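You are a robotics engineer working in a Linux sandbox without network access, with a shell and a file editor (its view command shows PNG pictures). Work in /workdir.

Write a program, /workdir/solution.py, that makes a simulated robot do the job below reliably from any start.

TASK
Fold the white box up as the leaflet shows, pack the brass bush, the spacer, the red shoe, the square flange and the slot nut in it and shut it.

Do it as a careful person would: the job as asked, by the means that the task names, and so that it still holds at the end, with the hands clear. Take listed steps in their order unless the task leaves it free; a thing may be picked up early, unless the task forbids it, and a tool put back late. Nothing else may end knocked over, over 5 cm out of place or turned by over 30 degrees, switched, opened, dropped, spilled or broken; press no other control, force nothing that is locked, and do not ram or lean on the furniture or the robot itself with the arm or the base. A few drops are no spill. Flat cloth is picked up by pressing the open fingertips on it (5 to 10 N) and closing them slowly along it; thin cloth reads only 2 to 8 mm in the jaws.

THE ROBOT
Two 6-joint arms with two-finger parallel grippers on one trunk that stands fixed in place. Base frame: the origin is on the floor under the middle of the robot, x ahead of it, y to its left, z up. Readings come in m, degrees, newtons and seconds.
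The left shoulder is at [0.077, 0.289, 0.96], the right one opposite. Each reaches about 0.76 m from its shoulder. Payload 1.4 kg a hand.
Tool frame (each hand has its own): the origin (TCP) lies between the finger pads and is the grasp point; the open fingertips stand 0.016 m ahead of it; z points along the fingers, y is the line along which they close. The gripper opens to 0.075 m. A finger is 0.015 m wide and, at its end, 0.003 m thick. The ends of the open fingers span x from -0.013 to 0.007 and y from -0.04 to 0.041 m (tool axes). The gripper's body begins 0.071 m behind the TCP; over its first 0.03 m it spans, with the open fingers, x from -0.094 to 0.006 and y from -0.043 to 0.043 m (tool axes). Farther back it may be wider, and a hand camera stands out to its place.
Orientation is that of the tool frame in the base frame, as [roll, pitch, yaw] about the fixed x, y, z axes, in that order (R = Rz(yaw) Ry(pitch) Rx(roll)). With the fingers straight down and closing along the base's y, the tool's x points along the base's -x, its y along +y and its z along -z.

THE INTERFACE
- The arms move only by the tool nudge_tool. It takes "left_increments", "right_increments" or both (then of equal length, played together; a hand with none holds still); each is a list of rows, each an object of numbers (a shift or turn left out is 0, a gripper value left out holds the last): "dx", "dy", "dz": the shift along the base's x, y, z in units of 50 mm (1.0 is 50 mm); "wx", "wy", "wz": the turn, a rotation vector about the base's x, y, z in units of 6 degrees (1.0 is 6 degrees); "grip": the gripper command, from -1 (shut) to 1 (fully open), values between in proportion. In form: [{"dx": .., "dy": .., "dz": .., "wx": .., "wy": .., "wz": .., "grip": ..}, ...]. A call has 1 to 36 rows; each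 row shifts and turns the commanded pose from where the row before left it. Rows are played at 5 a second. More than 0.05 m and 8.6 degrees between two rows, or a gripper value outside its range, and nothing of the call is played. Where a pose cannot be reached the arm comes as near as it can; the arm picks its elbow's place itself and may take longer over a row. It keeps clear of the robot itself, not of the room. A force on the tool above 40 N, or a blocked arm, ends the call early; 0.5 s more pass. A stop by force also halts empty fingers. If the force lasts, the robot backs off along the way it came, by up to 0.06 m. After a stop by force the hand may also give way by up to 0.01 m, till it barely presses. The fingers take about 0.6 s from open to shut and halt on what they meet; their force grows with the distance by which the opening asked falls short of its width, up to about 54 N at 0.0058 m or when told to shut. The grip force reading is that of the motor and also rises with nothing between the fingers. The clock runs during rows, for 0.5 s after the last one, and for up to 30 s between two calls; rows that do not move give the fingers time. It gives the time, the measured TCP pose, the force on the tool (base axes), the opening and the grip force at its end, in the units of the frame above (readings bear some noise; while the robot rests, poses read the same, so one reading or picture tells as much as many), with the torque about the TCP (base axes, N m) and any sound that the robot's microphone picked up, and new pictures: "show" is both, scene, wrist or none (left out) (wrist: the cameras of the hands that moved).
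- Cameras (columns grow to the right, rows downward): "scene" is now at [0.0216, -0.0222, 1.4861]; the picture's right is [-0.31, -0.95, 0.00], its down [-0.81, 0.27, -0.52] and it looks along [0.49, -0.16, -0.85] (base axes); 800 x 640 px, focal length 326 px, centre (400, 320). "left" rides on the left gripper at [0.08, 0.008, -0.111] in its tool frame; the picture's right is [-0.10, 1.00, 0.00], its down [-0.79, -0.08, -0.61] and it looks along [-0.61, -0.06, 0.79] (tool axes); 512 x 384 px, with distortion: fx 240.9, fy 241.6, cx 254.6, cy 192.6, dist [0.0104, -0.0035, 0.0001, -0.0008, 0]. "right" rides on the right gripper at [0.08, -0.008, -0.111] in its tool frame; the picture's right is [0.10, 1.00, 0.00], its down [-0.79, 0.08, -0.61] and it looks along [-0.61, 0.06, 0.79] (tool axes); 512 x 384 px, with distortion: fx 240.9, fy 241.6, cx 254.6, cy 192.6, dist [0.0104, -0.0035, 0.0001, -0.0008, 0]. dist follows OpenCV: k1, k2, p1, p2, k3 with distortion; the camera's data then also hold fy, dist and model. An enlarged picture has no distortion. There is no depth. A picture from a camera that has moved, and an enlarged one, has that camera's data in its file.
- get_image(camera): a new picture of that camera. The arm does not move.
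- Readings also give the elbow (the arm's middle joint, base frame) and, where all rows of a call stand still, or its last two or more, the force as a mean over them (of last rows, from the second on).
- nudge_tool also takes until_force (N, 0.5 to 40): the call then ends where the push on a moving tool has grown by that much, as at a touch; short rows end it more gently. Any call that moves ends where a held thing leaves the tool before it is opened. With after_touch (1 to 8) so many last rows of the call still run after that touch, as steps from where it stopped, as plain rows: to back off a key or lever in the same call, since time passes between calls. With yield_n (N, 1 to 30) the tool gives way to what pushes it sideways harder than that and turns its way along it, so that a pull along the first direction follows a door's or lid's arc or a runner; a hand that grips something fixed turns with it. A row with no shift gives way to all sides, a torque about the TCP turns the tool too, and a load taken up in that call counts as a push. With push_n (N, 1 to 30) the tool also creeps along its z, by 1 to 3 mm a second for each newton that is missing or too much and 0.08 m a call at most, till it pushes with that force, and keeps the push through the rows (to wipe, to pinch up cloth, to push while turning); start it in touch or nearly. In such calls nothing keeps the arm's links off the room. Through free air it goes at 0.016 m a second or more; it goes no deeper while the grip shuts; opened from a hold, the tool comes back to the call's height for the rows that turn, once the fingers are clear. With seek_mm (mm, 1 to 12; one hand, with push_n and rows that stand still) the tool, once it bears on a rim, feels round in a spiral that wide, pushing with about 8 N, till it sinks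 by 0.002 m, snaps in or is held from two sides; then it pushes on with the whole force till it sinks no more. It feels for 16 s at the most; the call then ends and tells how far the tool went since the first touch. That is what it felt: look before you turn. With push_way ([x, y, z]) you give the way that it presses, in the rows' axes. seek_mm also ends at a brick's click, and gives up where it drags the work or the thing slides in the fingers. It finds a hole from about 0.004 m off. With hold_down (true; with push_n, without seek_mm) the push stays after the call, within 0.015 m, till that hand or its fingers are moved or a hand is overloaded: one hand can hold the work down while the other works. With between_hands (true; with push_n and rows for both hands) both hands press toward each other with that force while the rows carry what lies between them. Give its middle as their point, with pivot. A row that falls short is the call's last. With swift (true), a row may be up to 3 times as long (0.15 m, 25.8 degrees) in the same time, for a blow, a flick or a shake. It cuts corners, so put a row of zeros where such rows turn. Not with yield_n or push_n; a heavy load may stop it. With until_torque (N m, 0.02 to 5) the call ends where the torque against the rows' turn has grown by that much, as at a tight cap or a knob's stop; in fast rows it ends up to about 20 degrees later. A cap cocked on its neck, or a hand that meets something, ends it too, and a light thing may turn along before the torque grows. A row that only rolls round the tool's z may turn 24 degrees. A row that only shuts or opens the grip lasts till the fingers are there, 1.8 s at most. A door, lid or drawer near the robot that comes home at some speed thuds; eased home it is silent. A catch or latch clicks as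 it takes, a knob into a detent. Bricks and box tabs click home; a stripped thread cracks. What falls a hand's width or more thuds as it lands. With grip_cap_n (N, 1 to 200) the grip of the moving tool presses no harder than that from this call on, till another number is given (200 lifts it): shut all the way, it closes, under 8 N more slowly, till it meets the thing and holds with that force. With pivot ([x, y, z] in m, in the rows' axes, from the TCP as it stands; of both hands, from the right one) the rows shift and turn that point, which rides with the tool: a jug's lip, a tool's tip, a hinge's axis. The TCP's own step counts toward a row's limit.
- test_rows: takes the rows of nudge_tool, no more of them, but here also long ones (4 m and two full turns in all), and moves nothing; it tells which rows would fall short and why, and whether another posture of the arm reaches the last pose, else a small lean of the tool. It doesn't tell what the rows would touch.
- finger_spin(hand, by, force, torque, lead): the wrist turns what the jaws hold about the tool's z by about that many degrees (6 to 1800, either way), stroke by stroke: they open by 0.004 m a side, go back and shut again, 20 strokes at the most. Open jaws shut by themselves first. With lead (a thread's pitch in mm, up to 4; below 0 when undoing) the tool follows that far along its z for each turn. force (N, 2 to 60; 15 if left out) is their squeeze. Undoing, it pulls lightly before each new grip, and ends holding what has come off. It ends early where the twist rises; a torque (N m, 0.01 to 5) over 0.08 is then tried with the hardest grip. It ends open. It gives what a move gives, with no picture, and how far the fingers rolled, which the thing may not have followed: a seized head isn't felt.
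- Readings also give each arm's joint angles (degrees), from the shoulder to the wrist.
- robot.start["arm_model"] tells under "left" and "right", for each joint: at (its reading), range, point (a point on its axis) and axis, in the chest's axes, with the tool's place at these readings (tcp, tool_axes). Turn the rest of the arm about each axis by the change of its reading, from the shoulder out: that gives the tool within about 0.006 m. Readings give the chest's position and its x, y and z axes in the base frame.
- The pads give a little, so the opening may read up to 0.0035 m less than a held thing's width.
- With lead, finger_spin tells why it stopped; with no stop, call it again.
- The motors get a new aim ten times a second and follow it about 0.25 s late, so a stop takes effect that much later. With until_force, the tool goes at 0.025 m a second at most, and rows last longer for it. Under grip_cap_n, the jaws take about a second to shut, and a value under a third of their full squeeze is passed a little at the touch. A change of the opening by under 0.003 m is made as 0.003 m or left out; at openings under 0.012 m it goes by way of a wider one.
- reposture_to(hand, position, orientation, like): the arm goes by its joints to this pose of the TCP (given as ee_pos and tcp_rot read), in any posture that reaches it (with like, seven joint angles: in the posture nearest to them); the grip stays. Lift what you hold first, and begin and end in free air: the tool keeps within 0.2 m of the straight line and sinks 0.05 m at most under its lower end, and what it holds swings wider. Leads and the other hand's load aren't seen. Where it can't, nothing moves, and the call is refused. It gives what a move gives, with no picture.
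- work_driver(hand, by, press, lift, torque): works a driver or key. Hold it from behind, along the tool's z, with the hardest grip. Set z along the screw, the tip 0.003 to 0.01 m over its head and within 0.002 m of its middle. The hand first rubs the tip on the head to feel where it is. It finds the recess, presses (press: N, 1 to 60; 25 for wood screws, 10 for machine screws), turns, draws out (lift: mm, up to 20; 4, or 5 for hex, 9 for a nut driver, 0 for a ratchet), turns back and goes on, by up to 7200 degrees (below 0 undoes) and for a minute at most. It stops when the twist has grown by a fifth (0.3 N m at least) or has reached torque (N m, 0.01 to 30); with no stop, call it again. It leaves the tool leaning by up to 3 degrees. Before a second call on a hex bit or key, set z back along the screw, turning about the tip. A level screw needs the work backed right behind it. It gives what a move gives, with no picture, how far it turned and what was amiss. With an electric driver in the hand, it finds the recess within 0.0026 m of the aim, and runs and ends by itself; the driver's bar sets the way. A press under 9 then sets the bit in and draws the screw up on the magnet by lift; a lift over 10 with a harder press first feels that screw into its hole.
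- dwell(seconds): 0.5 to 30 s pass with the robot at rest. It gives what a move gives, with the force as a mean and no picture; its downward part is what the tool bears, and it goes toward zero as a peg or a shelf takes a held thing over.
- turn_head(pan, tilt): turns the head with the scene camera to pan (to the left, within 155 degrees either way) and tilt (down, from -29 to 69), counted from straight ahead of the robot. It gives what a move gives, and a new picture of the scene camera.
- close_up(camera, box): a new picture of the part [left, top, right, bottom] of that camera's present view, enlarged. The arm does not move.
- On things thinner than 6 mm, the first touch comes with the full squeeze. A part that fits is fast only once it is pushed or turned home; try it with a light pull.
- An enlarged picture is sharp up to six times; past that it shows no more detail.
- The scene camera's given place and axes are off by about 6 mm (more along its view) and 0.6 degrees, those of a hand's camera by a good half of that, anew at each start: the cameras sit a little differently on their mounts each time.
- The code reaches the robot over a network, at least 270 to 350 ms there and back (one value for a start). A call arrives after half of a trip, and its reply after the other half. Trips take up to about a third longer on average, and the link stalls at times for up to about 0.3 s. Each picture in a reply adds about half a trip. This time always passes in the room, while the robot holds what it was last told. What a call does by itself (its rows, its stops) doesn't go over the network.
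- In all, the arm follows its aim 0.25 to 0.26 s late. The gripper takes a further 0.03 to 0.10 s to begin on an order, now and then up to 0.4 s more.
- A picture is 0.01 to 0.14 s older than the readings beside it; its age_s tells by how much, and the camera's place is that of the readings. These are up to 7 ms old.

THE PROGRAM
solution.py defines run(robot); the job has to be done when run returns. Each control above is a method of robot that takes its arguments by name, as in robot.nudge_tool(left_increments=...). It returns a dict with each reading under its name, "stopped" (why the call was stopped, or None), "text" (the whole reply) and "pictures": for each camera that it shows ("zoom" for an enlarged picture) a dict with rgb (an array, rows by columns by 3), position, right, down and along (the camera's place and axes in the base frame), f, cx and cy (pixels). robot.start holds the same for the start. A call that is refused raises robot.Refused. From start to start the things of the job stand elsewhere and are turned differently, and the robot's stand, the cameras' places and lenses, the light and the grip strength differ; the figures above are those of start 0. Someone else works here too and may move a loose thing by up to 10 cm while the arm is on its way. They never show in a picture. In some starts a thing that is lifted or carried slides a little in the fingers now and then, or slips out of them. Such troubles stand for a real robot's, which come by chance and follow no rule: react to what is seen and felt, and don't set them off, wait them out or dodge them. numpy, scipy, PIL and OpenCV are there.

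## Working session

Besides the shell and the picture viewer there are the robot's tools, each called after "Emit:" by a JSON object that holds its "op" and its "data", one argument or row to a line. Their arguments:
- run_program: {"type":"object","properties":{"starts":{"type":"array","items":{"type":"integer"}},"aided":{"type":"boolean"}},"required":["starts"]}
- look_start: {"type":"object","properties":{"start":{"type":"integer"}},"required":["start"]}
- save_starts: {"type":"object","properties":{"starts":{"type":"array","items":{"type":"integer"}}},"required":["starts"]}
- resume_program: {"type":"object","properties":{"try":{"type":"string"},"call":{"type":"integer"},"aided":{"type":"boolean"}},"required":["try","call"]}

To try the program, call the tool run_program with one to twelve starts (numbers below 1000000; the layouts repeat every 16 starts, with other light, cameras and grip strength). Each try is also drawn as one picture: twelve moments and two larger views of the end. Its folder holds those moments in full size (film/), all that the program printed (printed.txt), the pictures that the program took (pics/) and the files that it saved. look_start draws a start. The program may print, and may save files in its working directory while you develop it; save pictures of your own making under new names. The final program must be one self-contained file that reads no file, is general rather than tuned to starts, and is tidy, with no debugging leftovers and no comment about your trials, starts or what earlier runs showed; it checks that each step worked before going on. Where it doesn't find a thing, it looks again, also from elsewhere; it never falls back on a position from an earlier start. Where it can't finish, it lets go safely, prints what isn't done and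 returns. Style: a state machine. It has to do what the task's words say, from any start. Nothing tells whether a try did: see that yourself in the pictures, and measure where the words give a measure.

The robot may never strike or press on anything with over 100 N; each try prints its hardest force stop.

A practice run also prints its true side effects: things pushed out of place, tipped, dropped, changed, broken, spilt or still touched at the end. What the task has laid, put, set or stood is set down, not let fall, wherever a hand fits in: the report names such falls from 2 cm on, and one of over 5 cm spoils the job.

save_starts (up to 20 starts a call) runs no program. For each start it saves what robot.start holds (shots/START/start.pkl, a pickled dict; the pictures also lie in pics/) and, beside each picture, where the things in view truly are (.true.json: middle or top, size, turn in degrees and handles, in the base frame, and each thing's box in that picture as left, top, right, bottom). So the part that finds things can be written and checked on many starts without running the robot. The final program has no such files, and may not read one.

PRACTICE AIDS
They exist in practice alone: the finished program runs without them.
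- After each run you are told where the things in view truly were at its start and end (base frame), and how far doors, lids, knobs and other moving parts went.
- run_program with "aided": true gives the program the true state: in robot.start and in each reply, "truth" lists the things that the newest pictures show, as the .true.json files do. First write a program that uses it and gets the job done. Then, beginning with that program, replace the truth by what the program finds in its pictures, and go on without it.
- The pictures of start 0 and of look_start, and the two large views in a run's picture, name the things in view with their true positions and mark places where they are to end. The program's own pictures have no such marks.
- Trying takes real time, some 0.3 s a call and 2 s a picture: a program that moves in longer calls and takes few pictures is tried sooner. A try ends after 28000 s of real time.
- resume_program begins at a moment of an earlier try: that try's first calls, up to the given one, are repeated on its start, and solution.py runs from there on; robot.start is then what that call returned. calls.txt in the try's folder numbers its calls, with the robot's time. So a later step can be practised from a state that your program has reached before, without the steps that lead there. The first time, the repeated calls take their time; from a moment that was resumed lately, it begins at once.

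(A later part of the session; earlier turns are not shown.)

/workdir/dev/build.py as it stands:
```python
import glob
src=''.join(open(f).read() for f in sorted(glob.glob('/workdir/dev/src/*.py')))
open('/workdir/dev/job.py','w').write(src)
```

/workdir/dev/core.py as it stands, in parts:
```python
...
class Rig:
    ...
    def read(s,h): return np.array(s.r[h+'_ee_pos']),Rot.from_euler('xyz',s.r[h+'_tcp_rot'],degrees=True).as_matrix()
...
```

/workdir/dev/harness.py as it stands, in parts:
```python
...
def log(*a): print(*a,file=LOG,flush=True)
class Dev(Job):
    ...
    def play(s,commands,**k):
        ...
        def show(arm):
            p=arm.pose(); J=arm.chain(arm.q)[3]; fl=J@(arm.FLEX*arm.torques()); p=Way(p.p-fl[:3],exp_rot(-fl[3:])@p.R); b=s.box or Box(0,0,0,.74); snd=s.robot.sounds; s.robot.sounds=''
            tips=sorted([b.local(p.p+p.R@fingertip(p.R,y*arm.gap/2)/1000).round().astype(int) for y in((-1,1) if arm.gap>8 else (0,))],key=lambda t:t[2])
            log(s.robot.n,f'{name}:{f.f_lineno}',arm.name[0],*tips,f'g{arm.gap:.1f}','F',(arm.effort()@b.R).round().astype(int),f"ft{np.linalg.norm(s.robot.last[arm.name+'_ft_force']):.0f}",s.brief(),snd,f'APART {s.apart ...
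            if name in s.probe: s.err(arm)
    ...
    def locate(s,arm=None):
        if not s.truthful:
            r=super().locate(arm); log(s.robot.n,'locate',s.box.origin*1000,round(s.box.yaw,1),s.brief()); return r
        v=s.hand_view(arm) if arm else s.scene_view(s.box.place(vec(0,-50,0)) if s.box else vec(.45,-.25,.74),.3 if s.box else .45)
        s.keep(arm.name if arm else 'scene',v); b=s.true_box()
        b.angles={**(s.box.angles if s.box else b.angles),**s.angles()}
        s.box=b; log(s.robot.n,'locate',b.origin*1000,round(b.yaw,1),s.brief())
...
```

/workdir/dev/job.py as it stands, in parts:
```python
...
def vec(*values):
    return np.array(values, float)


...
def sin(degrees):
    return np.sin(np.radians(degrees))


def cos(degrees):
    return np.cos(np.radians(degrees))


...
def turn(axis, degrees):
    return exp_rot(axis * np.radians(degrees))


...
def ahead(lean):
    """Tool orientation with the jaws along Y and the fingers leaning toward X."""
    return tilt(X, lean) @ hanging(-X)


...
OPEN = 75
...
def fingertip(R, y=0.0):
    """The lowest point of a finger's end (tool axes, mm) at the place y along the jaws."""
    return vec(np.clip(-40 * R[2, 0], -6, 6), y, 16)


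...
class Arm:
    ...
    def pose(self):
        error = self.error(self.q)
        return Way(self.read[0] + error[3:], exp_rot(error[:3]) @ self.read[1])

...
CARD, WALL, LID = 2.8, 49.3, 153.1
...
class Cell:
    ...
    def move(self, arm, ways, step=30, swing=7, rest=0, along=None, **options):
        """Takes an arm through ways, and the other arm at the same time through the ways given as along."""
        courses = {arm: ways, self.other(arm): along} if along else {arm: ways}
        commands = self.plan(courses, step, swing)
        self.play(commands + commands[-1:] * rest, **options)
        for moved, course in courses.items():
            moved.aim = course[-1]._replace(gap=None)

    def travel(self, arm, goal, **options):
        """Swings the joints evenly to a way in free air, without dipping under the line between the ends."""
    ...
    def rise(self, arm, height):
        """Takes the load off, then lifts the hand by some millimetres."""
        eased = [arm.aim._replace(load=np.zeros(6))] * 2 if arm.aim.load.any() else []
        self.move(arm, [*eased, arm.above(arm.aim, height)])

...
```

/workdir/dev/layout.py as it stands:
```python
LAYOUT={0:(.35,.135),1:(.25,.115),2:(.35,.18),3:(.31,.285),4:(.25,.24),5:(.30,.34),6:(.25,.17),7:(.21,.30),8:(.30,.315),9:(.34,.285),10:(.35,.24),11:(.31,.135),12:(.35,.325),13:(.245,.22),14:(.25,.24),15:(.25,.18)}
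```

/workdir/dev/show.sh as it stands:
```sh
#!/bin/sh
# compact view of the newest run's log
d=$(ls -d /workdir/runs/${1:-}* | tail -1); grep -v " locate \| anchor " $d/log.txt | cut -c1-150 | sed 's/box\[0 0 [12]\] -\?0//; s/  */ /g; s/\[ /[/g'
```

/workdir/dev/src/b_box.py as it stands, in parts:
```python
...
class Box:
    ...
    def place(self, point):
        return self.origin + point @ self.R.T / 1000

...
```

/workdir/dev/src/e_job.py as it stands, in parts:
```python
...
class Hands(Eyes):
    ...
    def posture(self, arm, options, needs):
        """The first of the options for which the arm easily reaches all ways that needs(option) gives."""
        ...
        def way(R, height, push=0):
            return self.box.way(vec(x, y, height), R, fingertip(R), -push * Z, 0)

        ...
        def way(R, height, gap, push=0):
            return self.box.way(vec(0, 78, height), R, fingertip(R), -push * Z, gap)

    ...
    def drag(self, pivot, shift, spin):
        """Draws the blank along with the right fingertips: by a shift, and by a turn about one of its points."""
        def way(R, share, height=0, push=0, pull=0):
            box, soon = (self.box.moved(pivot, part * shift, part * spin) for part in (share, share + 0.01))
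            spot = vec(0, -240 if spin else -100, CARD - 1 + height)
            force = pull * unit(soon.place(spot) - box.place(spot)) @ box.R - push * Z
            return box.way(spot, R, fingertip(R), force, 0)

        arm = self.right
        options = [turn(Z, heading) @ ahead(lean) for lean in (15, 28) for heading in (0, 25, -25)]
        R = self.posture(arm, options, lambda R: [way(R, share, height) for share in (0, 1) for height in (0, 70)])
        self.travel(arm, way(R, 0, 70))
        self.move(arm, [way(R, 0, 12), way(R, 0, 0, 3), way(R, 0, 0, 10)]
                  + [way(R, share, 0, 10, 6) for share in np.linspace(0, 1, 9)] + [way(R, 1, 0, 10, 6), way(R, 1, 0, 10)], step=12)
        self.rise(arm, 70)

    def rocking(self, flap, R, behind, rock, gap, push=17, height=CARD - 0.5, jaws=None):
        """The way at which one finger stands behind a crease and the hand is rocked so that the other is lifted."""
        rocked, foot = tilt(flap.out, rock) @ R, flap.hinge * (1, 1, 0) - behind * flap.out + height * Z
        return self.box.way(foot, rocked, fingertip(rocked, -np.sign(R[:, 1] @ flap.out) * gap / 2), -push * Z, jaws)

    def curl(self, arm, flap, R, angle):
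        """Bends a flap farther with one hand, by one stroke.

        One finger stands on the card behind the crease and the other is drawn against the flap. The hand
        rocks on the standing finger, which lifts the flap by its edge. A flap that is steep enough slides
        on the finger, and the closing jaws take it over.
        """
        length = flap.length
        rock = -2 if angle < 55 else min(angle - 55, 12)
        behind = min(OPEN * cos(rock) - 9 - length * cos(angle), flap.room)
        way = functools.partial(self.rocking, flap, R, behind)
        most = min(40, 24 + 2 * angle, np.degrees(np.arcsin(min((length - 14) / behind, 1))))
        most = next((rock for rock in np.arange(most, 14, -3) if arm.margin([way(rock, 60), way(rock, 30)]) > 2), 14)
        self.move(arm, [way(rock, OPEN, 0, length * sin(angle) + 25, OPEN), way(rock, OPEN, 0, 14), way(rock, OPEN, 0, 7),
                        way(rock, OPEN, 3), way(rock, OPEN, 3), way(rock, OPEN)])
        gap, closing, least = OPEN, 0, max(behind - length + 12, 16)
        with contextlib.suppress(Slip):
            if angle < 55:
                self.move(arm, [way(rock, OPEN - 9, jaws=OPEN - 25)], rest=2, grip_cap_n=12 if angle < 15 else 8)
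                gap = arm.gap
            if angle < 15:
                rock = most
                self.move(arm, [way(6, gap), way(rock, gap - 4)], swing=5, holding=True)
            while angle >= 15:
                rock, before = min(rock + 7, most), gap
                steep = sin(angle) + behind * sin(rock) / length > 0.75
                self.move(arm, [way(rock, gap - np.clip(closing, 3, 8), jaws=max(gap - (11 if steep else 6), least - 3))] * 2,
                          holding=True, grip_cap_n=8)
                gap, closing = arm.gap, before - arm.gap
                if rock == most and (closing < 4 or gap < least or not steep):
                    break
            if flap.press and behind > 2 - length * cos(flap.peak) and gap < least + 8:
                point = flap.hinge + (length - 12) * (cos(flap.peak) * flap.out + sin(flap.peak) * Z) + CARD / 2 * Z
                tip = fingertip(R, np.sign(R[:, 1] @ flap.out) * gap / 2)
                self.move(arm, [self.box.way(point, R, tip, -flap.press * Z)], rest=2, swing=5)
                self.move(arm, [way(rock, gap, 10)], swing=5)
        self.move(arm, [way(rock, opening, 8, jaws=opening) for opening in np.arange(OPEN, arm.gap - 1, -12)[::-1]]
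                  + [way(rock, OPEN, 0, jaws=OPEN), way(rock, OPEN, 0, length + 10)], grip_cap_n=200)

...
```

```bash
cd /workdir/dev; ./show.sh | head -150
```

```text
== crease_inner 238 603.8
241 hold:763 r [0 -56 4] g0.0 F [0 -2 -18] ft20 
244 curl:817 l [-1 194 0] [-1 119 3] g74.8 F [0 3 -18] ft23 
245 curl:822 l [-1 182 1] [-1 120 3] g61.6 F [0 3 -18] ft23 
246 curl:826 l [-5 123 6] [-4 175 33] g58.4 F [1 1 -18] ft24 inner=16 top=21 
247 curl:840 l [0 120 61] [0 186 95] g74.4 F [0 -1 1] ft4 inner=1 top=4 
250 curl:817 l [0 195 0] [0 120 3] g74.4 F [0 3 -18] ft21 
251 curl:822 l [1 183 1] [1 120 3] g63.2 F [0 3 -18] ft23 
252 curl:826 l [-2 124 6] [-2 175 31] g56.8 F [0 1 -17] ft23 inner=17 top=23 
253 curl:840 l [0 121 58] [0 187 91] g74.8 F [0 -2 3] ft2 inner=2 top=5 
256 sweep:855 l [0 192 4] [0 118 14] g74.8 F [1 -1 -3] ft1 
257 sweep:856 l [2 95 29] [2 20 41] g75.2 F [-1 -3 -2] ft3 inner=14 fF=86 front=2 nF=86 top=131 
258 sweep:858 l [3 91 22] [3 17 35] g75.2 F [-1 -3 -4] ft7 fF=90 front=-0 nF=90 top=141 
259 sweep:859 l [-1 157 37] [-1 83 47] g74.8 F [0 0 2] ft5 inner=5 top=75 nF=80 fF=82 
== inspect 263 659.5
== raise_front 267 669.4
270 hold:763 r [0 -54 3] g0.0 F [0 -4 -15] ft22 
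273 raise_front:1123 l [-2 134 31] g2.4 F [3 -1 -5] ft2 top=74 
274 raise_front:1126 l [-5 105 62] g2.4 F [1 -3 3] ft9 box[0 0 4] -0 tilt2 top=80 back=2 front=32 
275 raise_front:1127 l [0 98 86] [0 138 91] g40.0 F [-1 0 3] ft2 back=0 top=75 front=13 
== inspect 277 699.4
== roll_front 281 709.3
284 hold:763 r [0 -55 3] g0.0 F [0 -2 -17] ft19 
287 roll_front:1145 l [-2 85 31] [-1 31 83] g75.2 F [0 -4 3] ft5 box[0 -1 2] -0 top=74 front=78 nF=88 fF=88 near=83 far=85 
288 roll_front:1148 l [-2 84 37] [-1 53 66] g42.4 F [0 -5 1] ft2 box[0 -1 2] -0 top=70 front=83 nF=90 fF=88 near=84 
289 roll_front:1149 l [-1 48 18] [-1 78 18] g30.4 F [0 -4 -11] ft10 inner=48 front=91 top=99 fF=92 nF=92 near=91 far=91 
290 roll_front:1151 l [2 53 11] [2 78 11] g24.8 F [0 0 -13] ft11 inner=60 front=90 top=98 fF=90 nF=90 
291 roll_front:1152 l [0 78 10] [0 70 11] g8.4 F [0 0 -4] ft4 inner=109 top=71 
292 roll_front:1153 l [0 89 8] [0 66 9] g23.6 F [0 0 1] ft5 inner=96 top=83 click, click 
== inspect 294 743.5
== fold_back_ears 298 753.8
301 clamp:773 l [0 72 11] [0 82 11] g9.2 F [1 0 -5] ft1 box[0 2 2] 0 top=84 
302 clamp:776 l [3 71 5] [3 80 5] g9.2 F [0 0 -21] ft19 box[0 1 2] 0 inner=92 top=89 
305 fold_ear:902 r [130 -50 20] [60 -51 20] g70.4 F [0 0 -2] ft4 fB=143 
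306 fold_ear:905 r [88 -42 15] [67 -42 16] g20.8 F [0 -1 3] ft3 fB=158 
307 fold_ear:906 r [123 -87 20] [53 -87 20] g69.6 F [0 -2 2] ft4 fB=90 
309 fold_ear:910 r [111 -38 39] [41 -38 39] g69.6 F [0 -1 0] ft2 fB=85 
313 fold_ear:902 r [-128 -50 9] [-58 -50 16] g70.4 F [-3 -6 13] ft4 nB=144 
314 fold_ear:905 r [-89 -40 17] [-68 -40 20] g21.2 F [-1 -3 6] ft3 nB=161 
315 fold_ear:906 r [-120 -90 10] [-51 -90 17] g69.6 F [-2 -6 12] ft1 nB=87 
317 fold_ear:910 r [-109 -40 36] [-39 -40 42] g69.6 F [-1 -4 7] ft3 nB=86 
319 unclamp:780 l [0 70 3] [0 94 4] g24.0 F [0 -2 -3] ft5 
320 unclamp:781 l [1 175 84] [0 199 85] g24.0 F [0 0 0] ft4 inner=90 
== inspect 320 808.7
== fold_lid_flaps 324 818.2
327 curl:817 r [134 -213 1] [59 -214 3] g74.4 F [3 -2 -21] ft19 
328 curl:822 r [125 -213 1] [60 -213 2] g66.0 F [2 -2 -20] ft18 
329 curl:826 r [61 -214 4] [107 -214 24] g49.6 F [3 -2 -20] ft16 box[1 0 2] 0 fW=6 
330 curl:840 r [54 -213 46] [122 -213 77] g75.2 F [0 -1 1] ft3 box[1 0 2] 0 
333 curl:817 r [135 -213 0] [61 -213 2] g74.8 F [2 -2 -21] ft19 
334 curl:822 r [125 -214 1] [60 -214 3] g64.8 F [2 -1 -19] ft18 
335 curl:826 r [65 -211 6] [106 -211 37] g51.2 F [1 -2 -19] ft14 box[-2 2 2] 0 fW=58 tuck=1 
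336 curl:840 r [57 -215 48] [117 -215 92] g74.8 F [0 0 1] ft2 box[-2 1 2] -1 fW=28 
339 curl:817 r [130 -213 0] [56 -213 3] g74.8 F [2 -2 -21] ft16 
340 curl:822 r [121 -213 1] [56 -214 3] g65.2 F [2 -2 -21] ft17 
341 curl:830 r [58 -212 2] [120 -211 8] g62.4 F [2 -2 -21] ft16 box[0 1 2] -0 fW=39 
342 curl:830 r [59 -213 4] [115 -213 16] g56.8 F [2 -2 -20] ft15 box[-1 1 2] -0 fW=51 
343 curl:830 r [62 -211 4] [109 -211 22] g50.4 F [1 -2 -19] ft11 box[-4 2 2] -0 fW=56 
344 curl:830 r [63 -210 5] [98 -210 23] g39.2 F [0 -2 -18] ft12 box[-14 6 2] -2 fW=51 
345 curl:830 r [60 -210 5] [89 -210 26] g36.4 F [1 -3 -21] ft11 box[-18 5 2] -2 fW=56 
346 curl:830 r [59 -210 6] [86 -211 30] g35.6 F [3 -3 -23] ft15 box[-18 5 2] -2 fW=62 
347 curl:840 r [52 -213 50] [110 -212 98] g75.2 F [6 -3 -6] ft2 box[-18 5 2] -2 fW=31 
350 curl:817 r [130 -212 0] [54 -213 2] g75.2 F [2 -2 -21] ft16 
351 curl:822 r [118 -213 0] [55 -213 2] g62.8 F [2 -2 -20] ft17 fW=32 
352 curl:830 r [58 -212 3] [117 -212 9] g58.8 F [2 -2 -21] ft15 box[-1 0 2] -0 fW=44 
353 curl:830 r [60 -211 2] [111 -211 15] g52.0 F [0 -2 -18] ft18 box[-2 1 2] -0 fW=54 
354 curl:830 r [65 -211 4] [103 -211 19] g41.2 F [-2 -1 -15] ft12 box[-7 3 2] -1 fW=59 
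355 curl:830 r [63 -210 5] [92 -210 21] g33.6 F [-1 -2 -18] ft11 box[-17 5 2] -2 
356 curl:830 r [59 -209 6] [86 -210 25] g33.2 F [2 -3 -22] ft13 box[-19 4 2] -2 fW=66 
357 curl:830 r [59 -209 6] [83 -210 28] g33.2 F [3 -3 -23] ft14 box[-20 4 2] -1 fW=73 
358 curl:840 r [50 -214 52] [107 -214 100] g75.2 F [14 -5 -14] ft3 box[-21 5 2] -2 fW=37 
361 curl:817 r [127 -211 0] [52 -212 2] g75.2 F [2 -2 -22] ft14 
362 curl:822 r [115 -213 1] [53 -213 2] g61.6 F [2 -2 -21] ft15 fW=40 
363 curl:830 r [55 -212 2] [113 -212 8] g58.4 F [2 -2 -20] ft14 fW=51 
364 curl:830 r [57 -212 3] [106 -212 14] g50.4 F [1 -2 -20] ft11 fW=67 
365 curl:830 r [60 -211 4] [98 -211 18] g40.0 F [0 -2 -18] ft10 box[-4 1 2] -0 fW=80 
366 curl:830 r [58 -209 5] [84 -209 19] g30.0 F [3 -3 -23] ft10 box[-8 2 2] -0 fW=96 
367 curl:830 r [56 -210 5] [72 -210 16] g20.4 F [3 -4 -23] ft9 box[-10 2 2] -0 fW=114 
368 curl:830 r [56 -211 6] [65 -211 13] g11.2 F [1 -2 -20] ft14 box[-10 2 2] -0 fW=133 
369 curl:840 r [49 -214 53] [106 -213 100] g74.4 F [15 -6 -16] ft3 box[-12 2 2] -1 fW=68 
372 curl:817 r [31 -212 2] [104 -212 17] g74.4 F [4 -3 -24] ft14 box[-1 1 2] -0 
373 curl:830 r [32 -212 3] [93 -212 22] g64.4 F [6 -4 -25] ft17 box[0 1 2] -0 fW=88 
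374 curl:830 r [33 -213 3] [82 -213 26] g54.0 F [8 -5 -29] ft20 box[0 1 2] -0 fW=106 
375 curl:830 r [34 -213 4] [71 -213 27] g43.6 F [12 -6 -35] ft25 fW=124 
376 curl:830 r [34 -212 4] [63 -212 22] g34.4 F [13 -7 -37] ft18 fW=140 
377 curl:830 r [35 -213 4] [56 -213 17] g24.8 F [10 -5 -33] ft21 fW=155 
378 curl:830 r [36 -212 4] [51 -212 14] g18.0 F [9 -5 -33] ft19 fW=164 
379 curl:838 r [51 -213 6] [33 -213 6] g18.4 F [0 -2 -20] ft14 fW=172 
380 curl:839 r [33 -211 4] [49 -211 14] g18.4 F [16 -8 -35] ft8 fW=163 
381 curl:840 r [31 -213 51] [95 -213 90] g75.2 F [12 -6 -17] ft2 fW=99 
== inspect 383 930.2
== place_blank 386 935.9
388 drag:795 r [57 -90 2] g0.0 F [-3 -1 -7] ft7 fB=88 top=90 
== inspect 389 947.7
== place_blank 392 951.2
394 drag:795 r [55 -93 2] g0.0 F [-2 -1 -10] ft5 fB=86 
== inspect 395 962.9
== place_blank 398 966.4
400 drag:795 r [59 -94 2] g0.0 F [-3 -1 -7] ft6 box[-2 1 1] 0 
== inspect 401 978.1
== place_blank 404 981.6
406 drag:795 r [62 -95 2] g0.0 F [-2 -1 -8] ft6 box[-2 1 2] 1 
== inspect 407 993.3
== place_blank 410 996.8
412 drag:795 r [64 -96 2] g0.0 F [-2 -1 -9] ft9 
== inspect 413 1008.7
== place_blank 416 1012.3
418 drag:795 r [64 -98 2] g0.0 F [-1 -1 -10] ft5 
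== inspect 419 1024.2
== place_blank 422 1027.7
424 drag:795 r [62 -98 3] g0.0 F [0 0 -14] ft3 box[-2 1 1] 0 
== inspect 425 1039.4
== place_blank 428 1042.9
430 drag:795 r [69 -99 2] g0.0 F [-2 -1 -10] ft5 
== inspect 431 1054.7
== place_blank 434 1058.2
436 drag:795 r [67 -98 3] g0.0 F [-1 -1 -11] ft4 box[-3 1 1] 0 
== inspect 437 1070.4
== place_blank 440 1073.9
442 drag:795 r [72 -100 3] g0.0 F [0 0 -13] ft3 box[-3 1 1] -1 
== inspect 443 1085.5
== place_blank 446 1089.0
end {'tuck': 0.8, 'near wing': 0.0, 'lid': -0.0, 'far wing': 98.5}
```

```bash
cd /workdir/dev; python3 - <<'E'
s=open('src/e_job.py').read()
a=s.index("        gap, closing, least = OPEN, 0"); b=s.index("            if flap.press and behind")
s=s[:a]+'''        contact, least = length * sin(angle - rock) - behind * sin(rock), max(behind - length + 12, 16)
        with contextlib.suppress(Slip):
            self.move(arm, [way(rock, OPEN - 9, jaws=OPEN - 14)], rest=2, grip_cap_n=12 if angle < 15 else 8)
            rocks = np.linspace(rock, most, 8)[1:]
            lifts = np.minimum((contact + behind * sin(rocks)) / length, 1)
            gaps = np.maximum(behind * cos(rocks) + length * np.sqrt(1 - lifts ** 2), least)
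            stroke = list(zip(rocks, gaps))
            if lifts[-1] > 0.85:
                stroke += [(most, gap) for gap in np.linspace(gaps[-1], least, 5)[1:]]
            rock, gap = stroke[-1]
            self.move(arm, [way(*step, jaws=step[1] - 5) for step in stroke], rest=1, holding=True)
'''+s[b:]
s=s.replace("if flap.press and behind > 2 - length * cos(flap.peak) and gap < least + 8:","if flap.press and behind > 2 - length * cos(flap.peak) and arm.gap < least + 6:")
open('src/e_job.py','w').write(s)
s=open('harness.py').read()
s=s.replace("""f'g{arm.gap:.1f}',""","""f"g{arm.gap:.1f}"+(f"/{s.robot.last[arm.name+'_grip_force']:.0f}" if 0.5<arm.gap<74 else ''),""")
open('harness.py','w').write(s)
E
cat > exp.py <<'E'
import sys; sys.path.insert(0,'/workdir/dev')
import harness; from harness import *
class Exp(Dev):
    def dragtest(s):
        arm=s.right
        for lean,gap,push,pull,d in ((0,OPEN,12,0,X),(0,0,12,0,-X),(0,0,12,0,X),(15,0,18,0,-X),(15,0,18,0,X),(0,OPEN,12,0,-X),(-10,0,12,0,X)):
            s.locate(); R=ahead(lean); log('--',lean,gap,push,pull,d)
            w=lambda x,h=0,p=0,q=0: s.box.way(vec(10,-210,CARD-1+h)+x*d,R,fingertip(R),q*d-p*Z,gap)
            s.travel(arm,w(0,60)); s.move(arm,[w(0,12),w(0,0,3),w(0,0,push)]); s.move(arm,[w(40,0,push,pull)],step=10,rest=1); s.rise(arm,60)
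        s.locate()
E
cat > ../solution.py <<'E'
import sys; sys.path.insert(0,'/workdir/dev')
import harness,exp
def run(robot): harness.run(robot,resume=('076_start12',324),most=1,cls=exp.Exp,state='dragtest')
E
```

```text
(no output)
```

Emit:
{"op": "resume_program", "data": {
  "try": "076_start12",
  "call": 324,
  "aided": true
}}

```text
start 12: the program ran to its end; ended at 878 s after 37 calls; force stops 0; side effects: none; picture: runs/077_start12/film.png
truly, at the start (base frame, m): white box middle [0.477, -0.137, 0.741], turned 165.0 degrees; brass bush middle [0.665, 0.299, 0.75], turned 50.0 degrees; white box inside top [0.476, -0.139, 0.743], turned 165.0 degrees; spacer middle [0.622, 0.19, 0.748], turned -124.0 degrees; red shoe middle [0.548, 0.212, 0.749], turned 56.0 degrees; square flange middle [0.462, 0.211, 0.748], turned -67.0 degrees; slot nut middle [0.403, 0.3, 0.75], turned 87.0 degrees; white box right side middle [0.369, -0.108, 0.741], turned to -0.0 degrees (shut 90.0, open 0.0); white box right front ear middle [0.397, -0.004, 0.741], turned to -0.0 degrees (shut 90.0, open 0.0); white box right back ear middle [0.342, -0.21, 0.741], turned to 0.0 degrees (shut 90.0, open 0.0); white box front wall middle [0.504, -0.034, 0.741], turned to -0.0 degrees (shut 90.0, open 0.0); white box back wall middle [0.449, -0.24, 0.741], turned to -0.0 degrees (shut 90.0, open 0.0); white box wall top middle [0.512, -0.007, 0.741], turned to -0.0 degrees (shut 90.0, open 0.0); white box inner wall middle [0.519, 0.019, 0.741], turned to -0.0 degrees (shut 90.0, open 0.0); white box right lid wing middle [0.325, -0.314, 0.741], turned to 0.0 degrees (shut 90.0, open 0.0); black collet nut middle [0.439, 0.459, 0.752], turned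 0.0 degrees
truly, at the end (base frame, m): white box middle [0.461, -0.123, 0.742], turned -178.0 degrees; brass bush middle [0.665, 0.299, 0.75], turned 50.0 degrees; white box inside top [0.461, -0.125, 0.743], turned -178.0 degrees; spacer middle [0.622, 0.19, 0.748], turned -124.0 degrees; red shoe middle [0.548, 0.212, 0.749], turned 56.0 degrees; square flange middle [0.462, 0.211, 0.748], turned -67.0 degrees; slot nut middle [0.403, 0.3, 0.75], turned 87.0 degrees; white box lid middle [0.47, -0.33, 0.741], turned to 0.0 degrees (shut 90.0, open 0.0); white box left lid wing middle [0.571, -0.329, 0.742], turned to 0.3 degrees (shut 90.0, open 0.0); white box lid flap middle [0.474, -0.427, 0.742], turned to 0.3 degrees (shut 90.0, open 0.0); white box back wall middle [0.465, -0.229, 0.741], turned to -0.0 degrees (shut 90.0, open 0.0); white box left back ear middle [0.523, -0.201, 0.766], turned to 84.6 degrees (shut 90.0, open 0.0); white box right lid wing middle [0.369, -0.338, 0.742], turned to 0.5 degrees (shut 90.0, open 0.0); white box right back ear middle [0.406, -0.206, 0.766], turned to 85.8 degrees (shut 90.0, open 0.0); white box left side middle [0.547, -0.119, 0.766], turned to 90.9 degrees (shut 90.0, open 0.0); white box right side middle [0.375, -0.127, 0.766], turned to 90.6 degrees (shut 90.0, open 0.0)
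truly, parts that move: white box right side turns from 90 (shut) to 0 (open) degrees: -0 at the start, -0 to 90.7 on the way, 90.6 at the end; white box right front ear turns from 90 (shut) to 0 (open) degrees: -0 at the start, -0 to 92 on the way, 89.6 at the end; white box right back ear turns from 90 (shut) to 0 (open) degrees: 0 at the start, -32.6 to 161 on the way, 85.8 at the end; white box front wall turns from 90 (shut) to 0 (open) degrees: -0 at the start, -0.2 to 90.6 on the way, 89.4 at the end; white box back wall turns from 90 (shut) to 0 (open) degrees: -0 at the start, -0.2 to 1.7 on the way, -0 at the end; white box wall top turns from 90 (shut) to 0 (open) degrees: -0 at the start, -0 to 140.6 on the way, 89.6 at the end; white box inner wall turns from 90 (shut) to 0 (open) degrees: -0 at the start, -0 to 108.9 on the way, 89.6 at the end; white box right lid wing turns from 90 (shut) to 0 (open) degrees: 0 at the start, 0 to 0.5 on the way, 0.5 at the end
```

```bash
cd /workdir/dev; ./show.sh | head -150; grep locate ../runs/077*/log.txt | cut -c1-60
```

```text
== dragtest 324 819.2
-- 0 75 12 0 [1. 0. 0.]
327 dragtest:9 r [12 -243 2] [12 -169 2] g74.4 F [0 -1 -13] ft10 
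328 dragtest:9 r [27 -242 2] [28 -168 2] g74.4 F [4 -1 -11] ft10 box[9 0 1] 1 
-- 0 0 12 0 [-1. -0. -0.]
332 dragtest:9 r [12 -205 2] g0.0 F [0 -1 -12] ft15 
333 dragtest:9 r [5 -206 1] g0.0 F [-6 -1 -10] ft15 
-- 0 0 12 0 [1. 0. 0.]
337 dragtest:9 r [12 -203 2] g0.0 F [0 -1 -13] ft15 
338 dragtest:9 r [27 -202 3] g0.0 F [4 -1 -11] ft11 box[8 0 2] 1 
-- 15 0 18 0 [-1. -0. -0.]
342 dragtest:9 r [8 -204 2] g0.0 F [0 -1 -20] ft21 
343 dragtest:9 r [-2 -205 2] g0.0 F [-7 -1 -7] ft11 box[-7 1 1] -1 
-- 15 0 18 0 [1. 0. 0.]
347 dragtest:9 r [10 -204 2] g0.0 F [0 -1 -20] ft18 
348 dragtest:9 r [7 -204 2] g0.0 F [6 -1 -25] ft24 
-- 0 75 12 0 [-1. -0. -0.]
352 dragtest:9 r [13 -242 2] [12 -167 2] g74.8 F [0 -1 -14] ft12 
353 dragtest:9 r [5 -243 2] [5 -168 2] g74.8 F [-6 -1 -13] ft15 box[-2 0 2] -0 
-- -10 0 12 0 [1. 0. 0.]
357 dragtest:9 r [14 -204 2] g0.0 F [-1 -1 -15] ft13 
358 dragtest:9 r [32 -204 2] g0.0 F [3 -1 -13] ft11 box[10 0 2] 2 
end {'lid': 0.0, 'far wing': 0.3, 'tuck': 0.3, 'back': -0.0, 'far back ear': 84.6, 'near wing': 0.5, 'near back ear': 85.8, 'far': 90.9, 'near': 90.6}
325 locate [ 445. -121.  740.] -1.0  
330 locate [ 458. -121.  740.] 0.8 box[0 0 2] 0 
335 locate [ 450. -121.  740.] -0.4 box[0 0 2] 0 
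340 locate [ 462. -122.  740.] 1.1 box[0 0 2] -0 
345 locate [ 449. -121.  740.] -0.2  
350 locate [ 457. -122.  740.] 1.2 box[0 0 2] -0 
355 locate [ 449. -123.  740.] 0.2 box[0 0 2] -0 
360 locate [ 461. -123.  740.] 2.4 box[0 0 2] -0 
```

```bash
cd /workdir/dev; python3 - <<'E'
s=open('src/e_job.py').read()
a=s.index("        options = [turn(Z, heading) @ ahead(lean) for lean in (15, 28)"); b=s.index("    def rocking")
s=s[:a]+'''        options = [turn(Z, heading) @ ahead(lean) for lean in (0, 14, 28) for heading in (0, 25, -25)]
        R = self.posture(arm, options, lambda R: [way(R, share, height) for share in (0, 1) for height in (0, 70)])
        self.travel(arm, way(R, 0, 70))
        self.move(arm, [way(R, 0, 12), way(R, 0, 0, 3), way(R, 0, 0, 12)], rest=1)
        self.move(arm, [way(R, share, 0, 12, 7.5) for share in np.linspace(0, 1, 9)], step=10, rest=2)
        self.move(arm, [way(R, 1, 0, 12)], rest=1)
        self.rise(arm, 70)

'''+s[b:]
open('src/e_job.py','w').write(s)
E
cat > ../solution.py <<'E'
import sys; sys.path.insert(0,'/workdir/dev')
import harness
def run(robot): harness.run(robot,resume=('076_start12',324),most=9,stop='pack')
E
```

```text
(no output)
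```

Emit:
{"op": "resume_program", "data": {
  "try": "076_start12",
  "call": 324,
  "aided": true
}}

```text
start 12: the program ran to its end; ended at 1004 s after 86 calls; force stops 0; side effects: none; picture: runs/078_start12/film.png
truly, at the start (base frame, m): white box middle [0.477, -0.137, 0.741], turned 165.0 degrees; brass bush middle [0.665, 0.299, 0.75], turned 50.0 degrees; white box inside top [0.476, -0.139, 0.743], turned 165.0 degrees; spacer middle [0.622, 0.19, 0.748], turned -124.0 degrees; red shoe middle [0.548, 0.212, 0.749], turned 56.0 degrees; square flange middle [0.462, 0.211, 0.748], turned -67.0 degrees; slot nut middle [0.403, 0.3, 0.75], turned 87.0 degrees; white box right side middle [0.369, -0.108, 0.741], turned to -0.0 degrees (shut 90.0, open 0.0); white box right front ear middle [0.397, -0.004, 0.741], turned to -0.0 degrees (shut 90.0, open 0.0); white box right back ear middle [0.342, -0.21, 0.741], turned to 0.0 degrees (shut 90.0, open 0.0); white box front wall middle [0.504, -0.034, 0.741], turned to -0.0 degrees (shut 90.0, open 0.0); white box back wall middle [0.449, -0.24, 0.741], turned to -0.0 degrees (shut 90.0, open 0.0); white box wall top middle [0.512, -0.007, 0.741], turned to -0.0 degrees (shut 90.0, open 0.0); white box inner wall middle [0.519, 0.019, 0.741], turned to -0.0 degrees (shut 90.0, open 0.0); white box right lid wing middle [0.325, -0.314, 0.741], turned to 0.0 degrees (shut 90.0, open 0.0); black collet nut middle [0.439, 0.459, 0.752], turned 0.0 degrees
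truly, at the end (base frame, m): white box middle [0.432, -0.116, 0.741], turned 178.0 degrees; brass bush middle [0.665, 0.299, 0.75], turned 50.0 degrees; white box inside top [0.432, -0.118, 0.743], turned 178.0 degrees; spacer middle [0.622, 0.19, 0.748], turned -124.0 degrees; red shoe middle [0.548, 0.212, 0.749], turned 56.0 degrees; square flange middle [0.462, 0.211, 0.748], turned -67.0 degrees; slot nut middle [0.403, 0.3, 0.75], turned 87.0 degrees; white box right lid wing middle [0.322, -0.322, 0.742], turned to 0.1 degrees (shut 90.0, open 0.0); white box lid middle [0.423, -0.324, 0.741], turned to -0.0 degrees (shut 90.0, open 0.0); white box right back ear middle [0.37, -0.194, 0.766], turned to 85.8 degrees (shut 90.0, open 0.0); white box lid flap middle [0.419, -0.42, 0.742], turned to 0.3 degrees (shut 90.0, open 0.0); white box back wall middle [0.428, -0.223, 0.741], turned to -0.0 degrees (shut 90.0, open 0.0); white box left lid wing middle [0.502, -0.33, 0.76], turned to 97.7 degrees (shut 90.0, open 0.0); white box left back ear middle [0.487, -0.2, 0.766], turned to 84.6 degrees (shut 90.0, open 0.0); white box right side middle [0.346, -0.113, 0.766], turned to 90.5 degrees (shut 90.0, open 0.0); white box left side middle [0.518, -0.12, 0.766], turned to 90.8 degrees (shut 90.0, open 0.0)
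truly, parts that move: white box right side turns from 90 (shut) to 0 (open) degrees: -0 at the start, -0 to 90.6 on the way, 90.5 at the end; white box right front ear turns from 90 (shut) to 0 (open) degrees: -0 at the start, -0 to -0 on the way, -0 at the end; white box right back ear turns from 90 (shut) to 0 (open) degrees: 0 at the start, 0 to 86 on the way, 85.8 at the end; white box front wall turns from 90 (shut) to 0 (open) degrees: -0 at the start, -0 to -0 on the way, -0 at the end; white box back wall turns from 90 (shut) to 0 (open) degrees: -0 at the start, -0.2 to -0 on the way, -0 at the end; white box wall top turns from 90 (shut) to 0 (open) degrees: -0 at the start, -0 to -0 on the way, -0 at the end; white box inner wall turns from 90 (shut) to 0 (open) degrees: -0 at the start, -0 to -0 on the way, -0 at the end; white box right lid wing turns from 90 (shut) to 0 (open) degrees: 0 at the start, -0.3 to 0.9 on the way, 0.1 at the end
SETBACK the near wing does not stay bent
```

```bash
cd /workdir/dev; ./show.sh | head -150
```

```text
== fold_lid_flaps 324 819.2
327 curl:818 r [133 -213 0] [59 -213 3] g74.4 F [3 -2 -20] ft17 
328 curl:822 r [126 -212 0] [59 -212 2] g66.4/13 F [2 -2 -20] ft17 
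329 curl:830 r [61 -213 4] [113 -213 28] g57.6/0 F [3 -2 -21] ft17 fW=5 
330 curl:836 r [58 -214 48] [126 -213 79] g75.2 F [0 -1 -1] ft2 
333 curl:818 r [134 -213 1] [59 -213 3] g74.8 F [2 -2 -20] ft18 
334 curl:822 r [126 -214 0] [59 -214 2] g66.4/14 F [2 -2 -20] ft19 
335 curl:830 r [64 -212 6] [107 -212 37] g52.8/1 F [4 -3 -23] ft12 box[-2 2 2] -1 fW=56 
336 curl:836 r [59 -212 48] [121 -212 90] g75.2 F [0 -1 0] ft2 box[-4 3 2] -1 fW=27 
339 curl:818 r [128 -212 0] [53 -213 3] g75.2 F [3 -2 -21] ft16 
340 curl:822 r [121 -213 1] [55 -213 2] g65.6/8 F [2 -2 -20] ft18 box[1 0 2] 0 fW=28 
341 curl:830 r [60 -212 7] [79 -212 25] g26.8/0 F [2 -2 -23] ft15 fW=120 
342 curl:836 r [54 -212 50] [112 -212 98] g75.2 F [3 -2 -4] ft3 box[-2 0 2] 0 fW=66 
345 curl:818 r [35 -212 3] [108 -212 16] g74.4 F [3 -3 -22] ft18 
346 curl:822 r [35 -213 2] [96 -214 13] g62.0/0 F [3 -2 -20] ft19 box[1 0 2] 0 fW=82 
347 curl:830 r [38 -213 5] [51 -213 14] g16.0/0 F [7 -4 -29] ft15 box[1 0 2] 0 fW=164 
348 curl:834 r [52 -213 6] [35 -213 6] g16.4/0 F [0 -2 -17] ft14 box[1 0 2] 0 fW=172 
349 curl:835 r [36 -213 5] [49 -213 13] g16.0/0 F [9 -5 -24] ft12 box[1 0 2] 0 fW=165 
350 curl:836 r [35 -212 51] [98 -212 91] g74.8 F [7 -3 -9] ft2 box[1 0 2] 0 fW=98 
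== inspect 352 882.1
== fold_lid_flaps 355 888.4
358 curl:818 r [-134 -212 0] [-59 -211 2] g74.8 F [-1 -4 -27] ft14 
359 curl:822 r [-123 -211 1] [-60 -211 2] g62.8/0 F [-1 -5 -30] ft14 box[-1 0 2] 0 
360 curl:830 r [-64 -212 3] [-114 -212 27] g55.6/0 F [-2 -2 -19] ft13 box[-1 1 2] 0 
361 curl:836 r [-57 -212 50] [-125 -212 81] g75.2 F [-1 -3 -4] ft2 box[-1 0 2] 0 
364 curl:818 r [-134 -213 -1] [-59 -213 1] g75.2 F [-2 -2 -21] ft17 
365 curl:822 r [-123 -212 0] [-59 -211 1] g63.2/0 F [-1 -4 -26] ft17 box[-1 1 2] 0 
366 curl:830 r [-62 -213 3] [-113 -213 27] g56.4/0 F [-2 -2 -19] ft15 box[-1 1 2] 0 nW=1 
367 curl:836 r [-56 -213 49] [-124 -213 79] g74.8 F [-1 -2 -2] ft2 box[-1 1 2] 0 
370 curl:818 r [-136 -211 0] [-60 -210 2] g75.2 F [-1 -4 -27] ft15 
371 curl:822 r [-125 -211 0] [-62 -211 2] g62.8/0 F [-1 -4 -26] ft14 box[-1 0 2] 0 
372 curl:830 r [-64 -212 4] [-114 -213 29] g55.6/0 F [-1 -2 -19] ft11 box[-1 0 2] -1 nW=-0 
373 curl:836 r [-57 -213 49] [-125 -213 82] g75.2 F [0 -2 -2] ft1 box[-1 0 2] 0 
376 curl:818 r [-136 -211 0] [-61 -211 1] g74.8 F [-1 -4 -26] ft21 
377 curl:822 r [-124 -212 -1] [-62 -212 1] g62.4/0 F [-1 -3 -22] ft18 
378 curl:830 r [-64 -212 3] [-115 -212 26] g55.2/0 F [-1 -2 -18] ft13 box[-1 0 2] -1 
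379 curl:836 r [-55 -213 51] [-124 -213 80] g75.2 F [-2 -3 -6] ft2 box[-1 0 2] 0 
382 curl:818 r [-134 -212 -1] [-59 -211 1] g74.8 F [-2 -3 -24] ft19 
383 curl:822 r [-122 -212 0] [-60 -212 1] g62.4/0 F [-2 -3 -23] ft19 
384 curl:830 r [-62 -211 3] [-113 -212 25] g55.6/0 F [-2 -2 -19] ft13 box[0 0 2] -1 
385 curl:836 r [-56 -211 49] [-125 -211 79] g75.2 F [-1 -3 -4] ft1 box[0 0 2] -1 
388 curl:818 r [-134 -212 0] [-59 -211 1] g75.2 F [-2 -3 -25] ft16 
389 curl:822 r [-123 -211 -1] [-60 -211 1] g63.2/0 F [-1 -3 -24] ft16 box[-1 0 2] -0 
390 curl:830 r [-62 -213 3] [-113 -213 26] g56.0/0 F [-2 -2 -19] ft16 box[-1 0 2] -0 
391 curl:836 r [-55 -212 50] [-123 -212 80] g74.4 F [-2 -4 -7] ft2 box[-1 0 2] -0 
394 curl:818 r [-135 -210 0] [-61 -209 2] g74.4 F [-1 -5 -28] ft14 
395 curl:822 r [-124 -210 0] [-62 -210 1] g62.4/0 F [-1 -4 -25] ft19 box[-1 0 2] -0 
396 curl:830 r [-64 -211 3] [-114 -211 26] g55.2/0 F [-1 -2 -17] ft14 box[-1 0 2] -0 
397 curl:836 r [-57 -212 48] [-124 -212 79] g74.4 F [-1 -2 -2] ft1 box[-1 0 2] -0 
400 curl:818 r [-136 -211 0] [-62 -210 1] g74.4 F [-1 -4 -28] ft16 
401 curl:822 r [-124 -212 0] [-62 -212 1] g62.4/0 F [-1 -3 -24] ft17 box[-1 0 2] -0 
402 curl:830 r [-65 -212 3] [-115 -212 26] g55.2/0 F [-1 -2 -17] ft12 box[-1 0 2] -0 
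403 curl:836 r [-56 -212 48] [-124 -212 78] g74.4 F [-1 -2 -2] ft2 box[-1 0 2] -0 
406 curl:818 r [-136 -210 0] [-61 -210 2] g74.4 F [-1 -4 -28] ft15 
407 curl:822 r [-125 -210 0] [-62 -210 1] g62.4/0 F [-1 -5 -28] ft15 box[-1 1 2] -0 
408 curl:830 r [-65 -211 3] [-115 -211 26] g55.2/0 F [0 -2 -16] ft12 box[-1 1 2] -0 
409 curl:836 r [-60 -212 48] [-128 -212 79] g74.8 F [1 -2 1] ft2 
SETBACK the near wing does not stay bent
end {'near wing': 0.1, 'lid': -0.0, 'near back ear': 85.8, 'tuck': 0.3, 'back': -0.0, 'far wing': 97.7, 'far back ear': 84.6, 'near': 90.5, 'far': 90.
```

```bash
cd /workdir/dev; python3 - <<'E'
s=open('src/e_job.py').read()
s=s.replace('''            self.move(arm, [way(rock, OPEN - 9, jaws=OPEN - 14)], rest=2, grip_cap_n=12 if angle < 15 else 8)
''','''            self.move(arm, [way(rock, OPEN - 9, jaws=OPEN - (24 if angle < 45 else 9))], rest=2,
                      grip_cap_n=12 if angle < 15 else 8)
            span = arm.gap - length * cos(angle - rock) if angle < 45 else behind
''')
s=s.replace('''            lifts = np.minimum((contact + behind * sin(rocks)) / length, 1)
            gaps = np.maximum(behind * cos(rocks) + length''','''            lifts = np.minimum((contact + span * sin(rocks)) / length, 1)
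            gaps = np.maximum(span * cos(rocks) + length''')
open('src/e_job.py','w').write(s)
E
cat > ../solution.py <<'E'
import sys; sys.path.insert(0,'/workdir/dev')
import harness
def run(robot): harness.run(robot,resume=('078_start12',355),most=30)
E
```

```text
(no output)
```

Emit:
{"op": "resume_program", "data": {
  "try": "078_start12",
  "call": 355,
  "aided": true
}}

```text
start 12: the program ran to its end; ended at 1003 s after 55 calls; force stops 0; side effects: none; picture: runs/079_start12/film.png
truly, at the start (base frame, m): white box middle [0.477, -0.137, 0.741], turned 165.0 degrees; brass bush middle [0.665, 0.299, 0.75], turned 50.0 degrees; white box inside top [0.476, -0.139, 0.743], turned 165.0 degrees; spacer middle [0.622, 0.19, 0.748], turned -124.0 degrees; red shoe middle [0.548, 0.212, 0.749], turned 56.0 degrees; square flange middle [0.462, 0.211, 0.748], turned -67.0 degrees; slot nut middle [0.403, 0.3, 0.75], turned 87.0 degrees; white box right side middle [0.369, -0.108, 0.741], turned to -0.0 degrees (shut 90.0, open 0.0); white box right front ear middle [0.397, -0.004, 0.741], turned to -0.0 degrees (shut 90.0, open 0.0); white box right back ear middle [0.342, -0.21, 0.741], turned to 0.0 degrees (shut 90.0, open 0.0); white box front wall middle [0.504, -0.034, 0.741], turned to -0.0 degrees (shut 90.0, open 0.0); white box back wall middle [0.449, -0.24, 0.741], turned to -0.0 degrees (shut 90.0, open 0.0); white box wall top middle [0.512, -0.007, 0.741], turned to -0.0 degrees (shut 90.0, open 0.0); white box inner wall middle [0.519, 0.019, 0.741], turned to -0.0 degrees (shut 90.0, open 0.0); white box right lid wing middle [0.325, -0.314, 0.741], turned to 0.0 degrees (shut 90.0, open 0.0); black collet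 nut middle [0.439, 0.459, 0.752], turned 0.0 degrees
truly, at the end (base frame, m): white box middle [0.429, -0.116, 0.742], turned 178.0 degrees; brass bush middle [0.665, 0.299, 0.75], turned 50.0 degrees; white box inside top [0.429, -0.117, 0.743], turned 178.0 degrees; spacer middle [0.622, 0.19, 0.748], turned -124.0 degrees; red shoe middle [0.548, 0.212, 0.749], turned 56.0 degrees; square flange middle [0.462, 0.211, 0.748], turned -67.0 degrees; slot nut middle [0.403, 0.3, 0.75], turned 87.0 degrees; white box right lid wing middle [0.319, -0.322, 0.741], turned to -1.4 degrees (shut 90.0, open 0.0); white box lid middle [0.42, -0.323, 0.741], turned to 0.0 degrees (shut 90.0, open 0.0); white box right back ear middle [0.366, -0.193, 0.766], turned to 85.7 degrees (shut 90.0, open 0.0); white box lid flap middle [0.416, -0.419, 0.742], turned to 0.3 degrees (shut 90.0, open 0.0); white box back wall middle [0.424, -0.222, 0.742], turned to -0.0 degrees (shut 90.0, open 0.0); white box left lid wing middle [0.499, -0.329, 0.76], turned to 97.7 degrees (shut 90.0, open 0.0); white box left back ear middle [0.484, -0.199, 0.766], turned to 84.6 degrees (shut 90.0, open 0.0); white box right side middle [0.342, -0.112, 0.766], turned to 90.5 degrees (shut 90.0, open 0.0); white box left side middle [0.515, -0.119, 0.766], turned to 90.8 degrees (shut 90.0, open 0.0)
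truly, parts that move: white box right side turns from 90 (shut) to 0 (open) degrees: -0 at the start, -0 to 90.6 on the way, 90.5 at the end; white box right front ear turns from 90 (shut) to 0 (open) degrees: -0 at the start, -0 to -0 on the way, -0 at the end; white box right back ear turns from 90 (shut) to 0 (open) degrees: 0 at the start, 0 to 86 on the way, 85.7 at the end; white box front wall turns from 90 (shut) to 0 (open) degrees: -0 at the start, -0 to -0 on the way, -0 at the end; white box back wall turns from 90 (shut) to 0 (open) degrees: -0 at the start, -0.2 to -0 on the way, -0 at the end; white box wall top turns from 90 (shut) to 0 (open) degrees: -0 at the start, -0 to -0 on the way, -0 at the end; white box inner wall turns from 90 (shut) to 0 (open) degrees: -0 at the start, -0 to -0 on the way, -0 at the end; white box right lid wing turns from 90 (shut) to 0 (open) degrees: 0 at the start, -2.5 to 0 on the way, -1.4 at the end
SETBACK the near wing does not stay bent
```

```bash
cd /workdir/dev; ./show.sh | grep -v "transfer\|== inspect" | head -150
```

```text
== fold_lid_flaps 355 889.3
358 curl:818 r [-60 -212 1] [-135 -212 1] g74.8 F [-1 -4 -27] ft19 
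359 curl:822 r [-122 -211 1] [-62 -210 2] g60.8/6 F [-1 -4 -28] ft15 box[-1 0 2] 0 
360 curl:832 r [-66 -211 3] [-114 -212 26] g53.6/0 F [-1 -2 -18] ft12 box[-1 0 2] 0 
361 curl:838 r [-55 -210 49] [-123 -211 80] g75.2 F [-2 -4 -6] ft1 box[-1 0 2] 0 
364 curl:818 r [-135 -211 0] [-60 -211 1] g74.8 F [-1 -4 -26] ft18 
365 curl:822 r [-122 -212 0] [-61 -211 1] g61.6/9 F [-1 -4 -26] ft19 box[-1 0 2] 0 
366 curl:832 r [-63 -212 3] [-111 -212 24] g52.4/0 F [-1 -2 -18] ft12 box[-1 0 2] 0 
367 curl:838 r [-56 -212 49] [-125 -212 79] g75.2 F [-1 -3 -4] ft1 box[-1 0 2] 0 
370 curl:818 r [-133 -213 -1] [-58 -212 1] g75.2 F [-2 -3 -23] ft16 
371 curl:822 r [-122 -212 0] [-60 -211 1] g62.4/10 F [-2 -3 -24] ft18 box[-1 0 2] 0 
372 curl:832 r [-62 -213 3] [-111 -213 24] g53.6/0 F [-2 -2 -20] ft15 box[-1 0 2] 0 nW=-1 
373 curl:838 r [-56 -214 49] [-126 -214 78] g75.2 F [-1 -2 -3] ft2 box[-1 0 2] 0 
376 curl:818 r [-135 -212 0] [-60 -211 1] g75.2 F [-1 -4 -27] ft16 
377 curl:822 r [-122 -213 0] [-62 -212 1] g60.0/1 F [-1 -3 -26] ft14 box[-1 1 2] 0 
378 curl:832 r [-65 -212 3] [-115 -212 24] g54.0/0 F [-1 -2 -19] ft13 box[-2 1 2] -1 
379 curl:838 r [-55 -211 49] [-124 -211 77] g75.2 F [-2 -4 -7] ft2 box[-1 1 2] 0 
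382 curl:818 r [-133 -212 0] [-58 -211 2] g75.2 F [-2 -4 -26] ft15 
383 curl:822 r [-120 -211 0] [-60 -210 1] g60.0/0 F [-1 -4 -27] ft13 box[-2 0 2] -1 nW=-2 
384 curl:832 r [-63 -212 3] [-112 -212 23] g53.6/0 F [-1 -2 -18] ft11 box[-2 0 2] -1 
385 curl:838 r [-57 -211 50] [-127 -211 78] g75.2 F [-1 -3 -5] ft2 box[-2 0 2] 0 
388 curl:818 r [-136 -212 0] [-60 -212 1] g75.2 F [-1 -4 -27] ft15 
389 curl:822 r [-118 -211 0] [-63 -210 2] g54.8/0 F [-1 -4 -26] ft11 box[-2 1 2] -1 
390 curl:832 r [-65 -211 3] [-110 -211 21] g48.4/0 F [-1 -2 -20] ft13 box[-2 1 2] -1 
391 curl:838 r [-56 -213 49] [-126 -213 77] g74.8 F [-1 -3 -5] ft2 box[-2 0 2] 0 
394 curl:818 r [-135 -211 0] [-60 -211 2] g74.8 F [-1 -4 -28] ft14 
395 curl:822 r [-118 -211 0] [-61 -210 2] g56.8/1 F [-1 -4 -27] ft13 box[-1 1 2] -1 
396 curl:832 r [-64 -212 3] [-110 -212 22] g50.4/0 F [-2 -3 -20] ft12 box[-1 1 2] -1 
397 curl:838 r [-56 -211 49] [-126 -212 76] g74.4 F [-1 -3 -4] ft2 box[-1 1 2] 0 
400 curl:818 r [-134 -211 0] [-60 -211 2] g74.4 F [-1 -4 -28] ft12 
401 curl:822 r [-120 -211 0] [-63 -211 2] g57.2/0 F [-1 -4 -27] ft11 box[-2 0 2] -1 
402 curl:832 r [-67 -212 3] [-113 -212 23] g50.8/0 F [-1 -2 -18] ft12 box[-2 1 2] -1 
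403 curl:838 r [-55 -212 50] [-125 -212 77] g75.2 F [-2 -4 -7] ft2 box[-1 0 2] 0 
406 curl:818 r [-136 -211 1] [-61 -211 2] g75.2 F [-1 -4 -28] ft15 
407 curl:822 r [-119 -212 0] [-63 -211 2] g56.8/0 F [-2 -3 -23] ft14 box[-1 1 2] -1 
408 curl:832 r [-66 -212 3] [-113 -212 22] g50.8/0 F [-1 -2 -18] ft12 box[-2 1 2] -1 
409 curl:838 r [-58 -213 50] [-128 -214 77] g75.2 F [-1 -3 -3] ft2 box[-1 0 2] 0 
SETBACK the near wing does not stay bent
end {'near wing': -1.4, 'lid': 0.0, 'near back ear': 85.7, 'tuck': 0.3, 'back': -0.0, 'far wing': 97.7, 'far back ear': 84.6, 'near': 90.5, 'far': 90.
```

```bash
cd /workdir/dev; python3 - <<'E'
s=open('src/e_job.py').read()
s=s.replace('''        rock = -2 if angle < 55 else min(angle - 55, 12)
''','''        outer, overhangs = np.sign(R[:, 1] @ flap.out), self.box.place(flap.hinge + length * flap.out)[0] < self.edge - 0.005
        rock = min(angle - 55, 12) if angle > 55 else -6 if overhangs else -2
''')
s=s.replace('''        contact, least = length''','''        drop = -outer * OPEN * arm.pose().R[2, 1]
        if angle < 4 and drop < CARD - 0.5:
            rock -= min(np.degrees((CARD + 1 - drop) / OPEN), 3)
            self.move(arm, [way(rock, OPEN)], rest=1)
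        contact, least = length''')
s=s.replace('''                tip = fingertip(R, np.sign(R[:, 1] @ flap.out) * gap / 2)
                self.move(arm, [self.box.way(point, R, tip, -flap.press * Z)], rest=2, swing=5)
''','''                self.move(arm, [self.box.way(point, R, fingertip(R, outer * gap / 2), -flap.press * Z)], rest=2, swing=5)
''')
open('src/e_job.py','w').write(s)
E
cat > ../solution.py <<'E'
import sys; sys.path.insert(0,'/workdir/dev')
import harness
def run(robot): harness.run(robot,resume=('078_start12',355),most=30)
E
```

```text
(no output)
```

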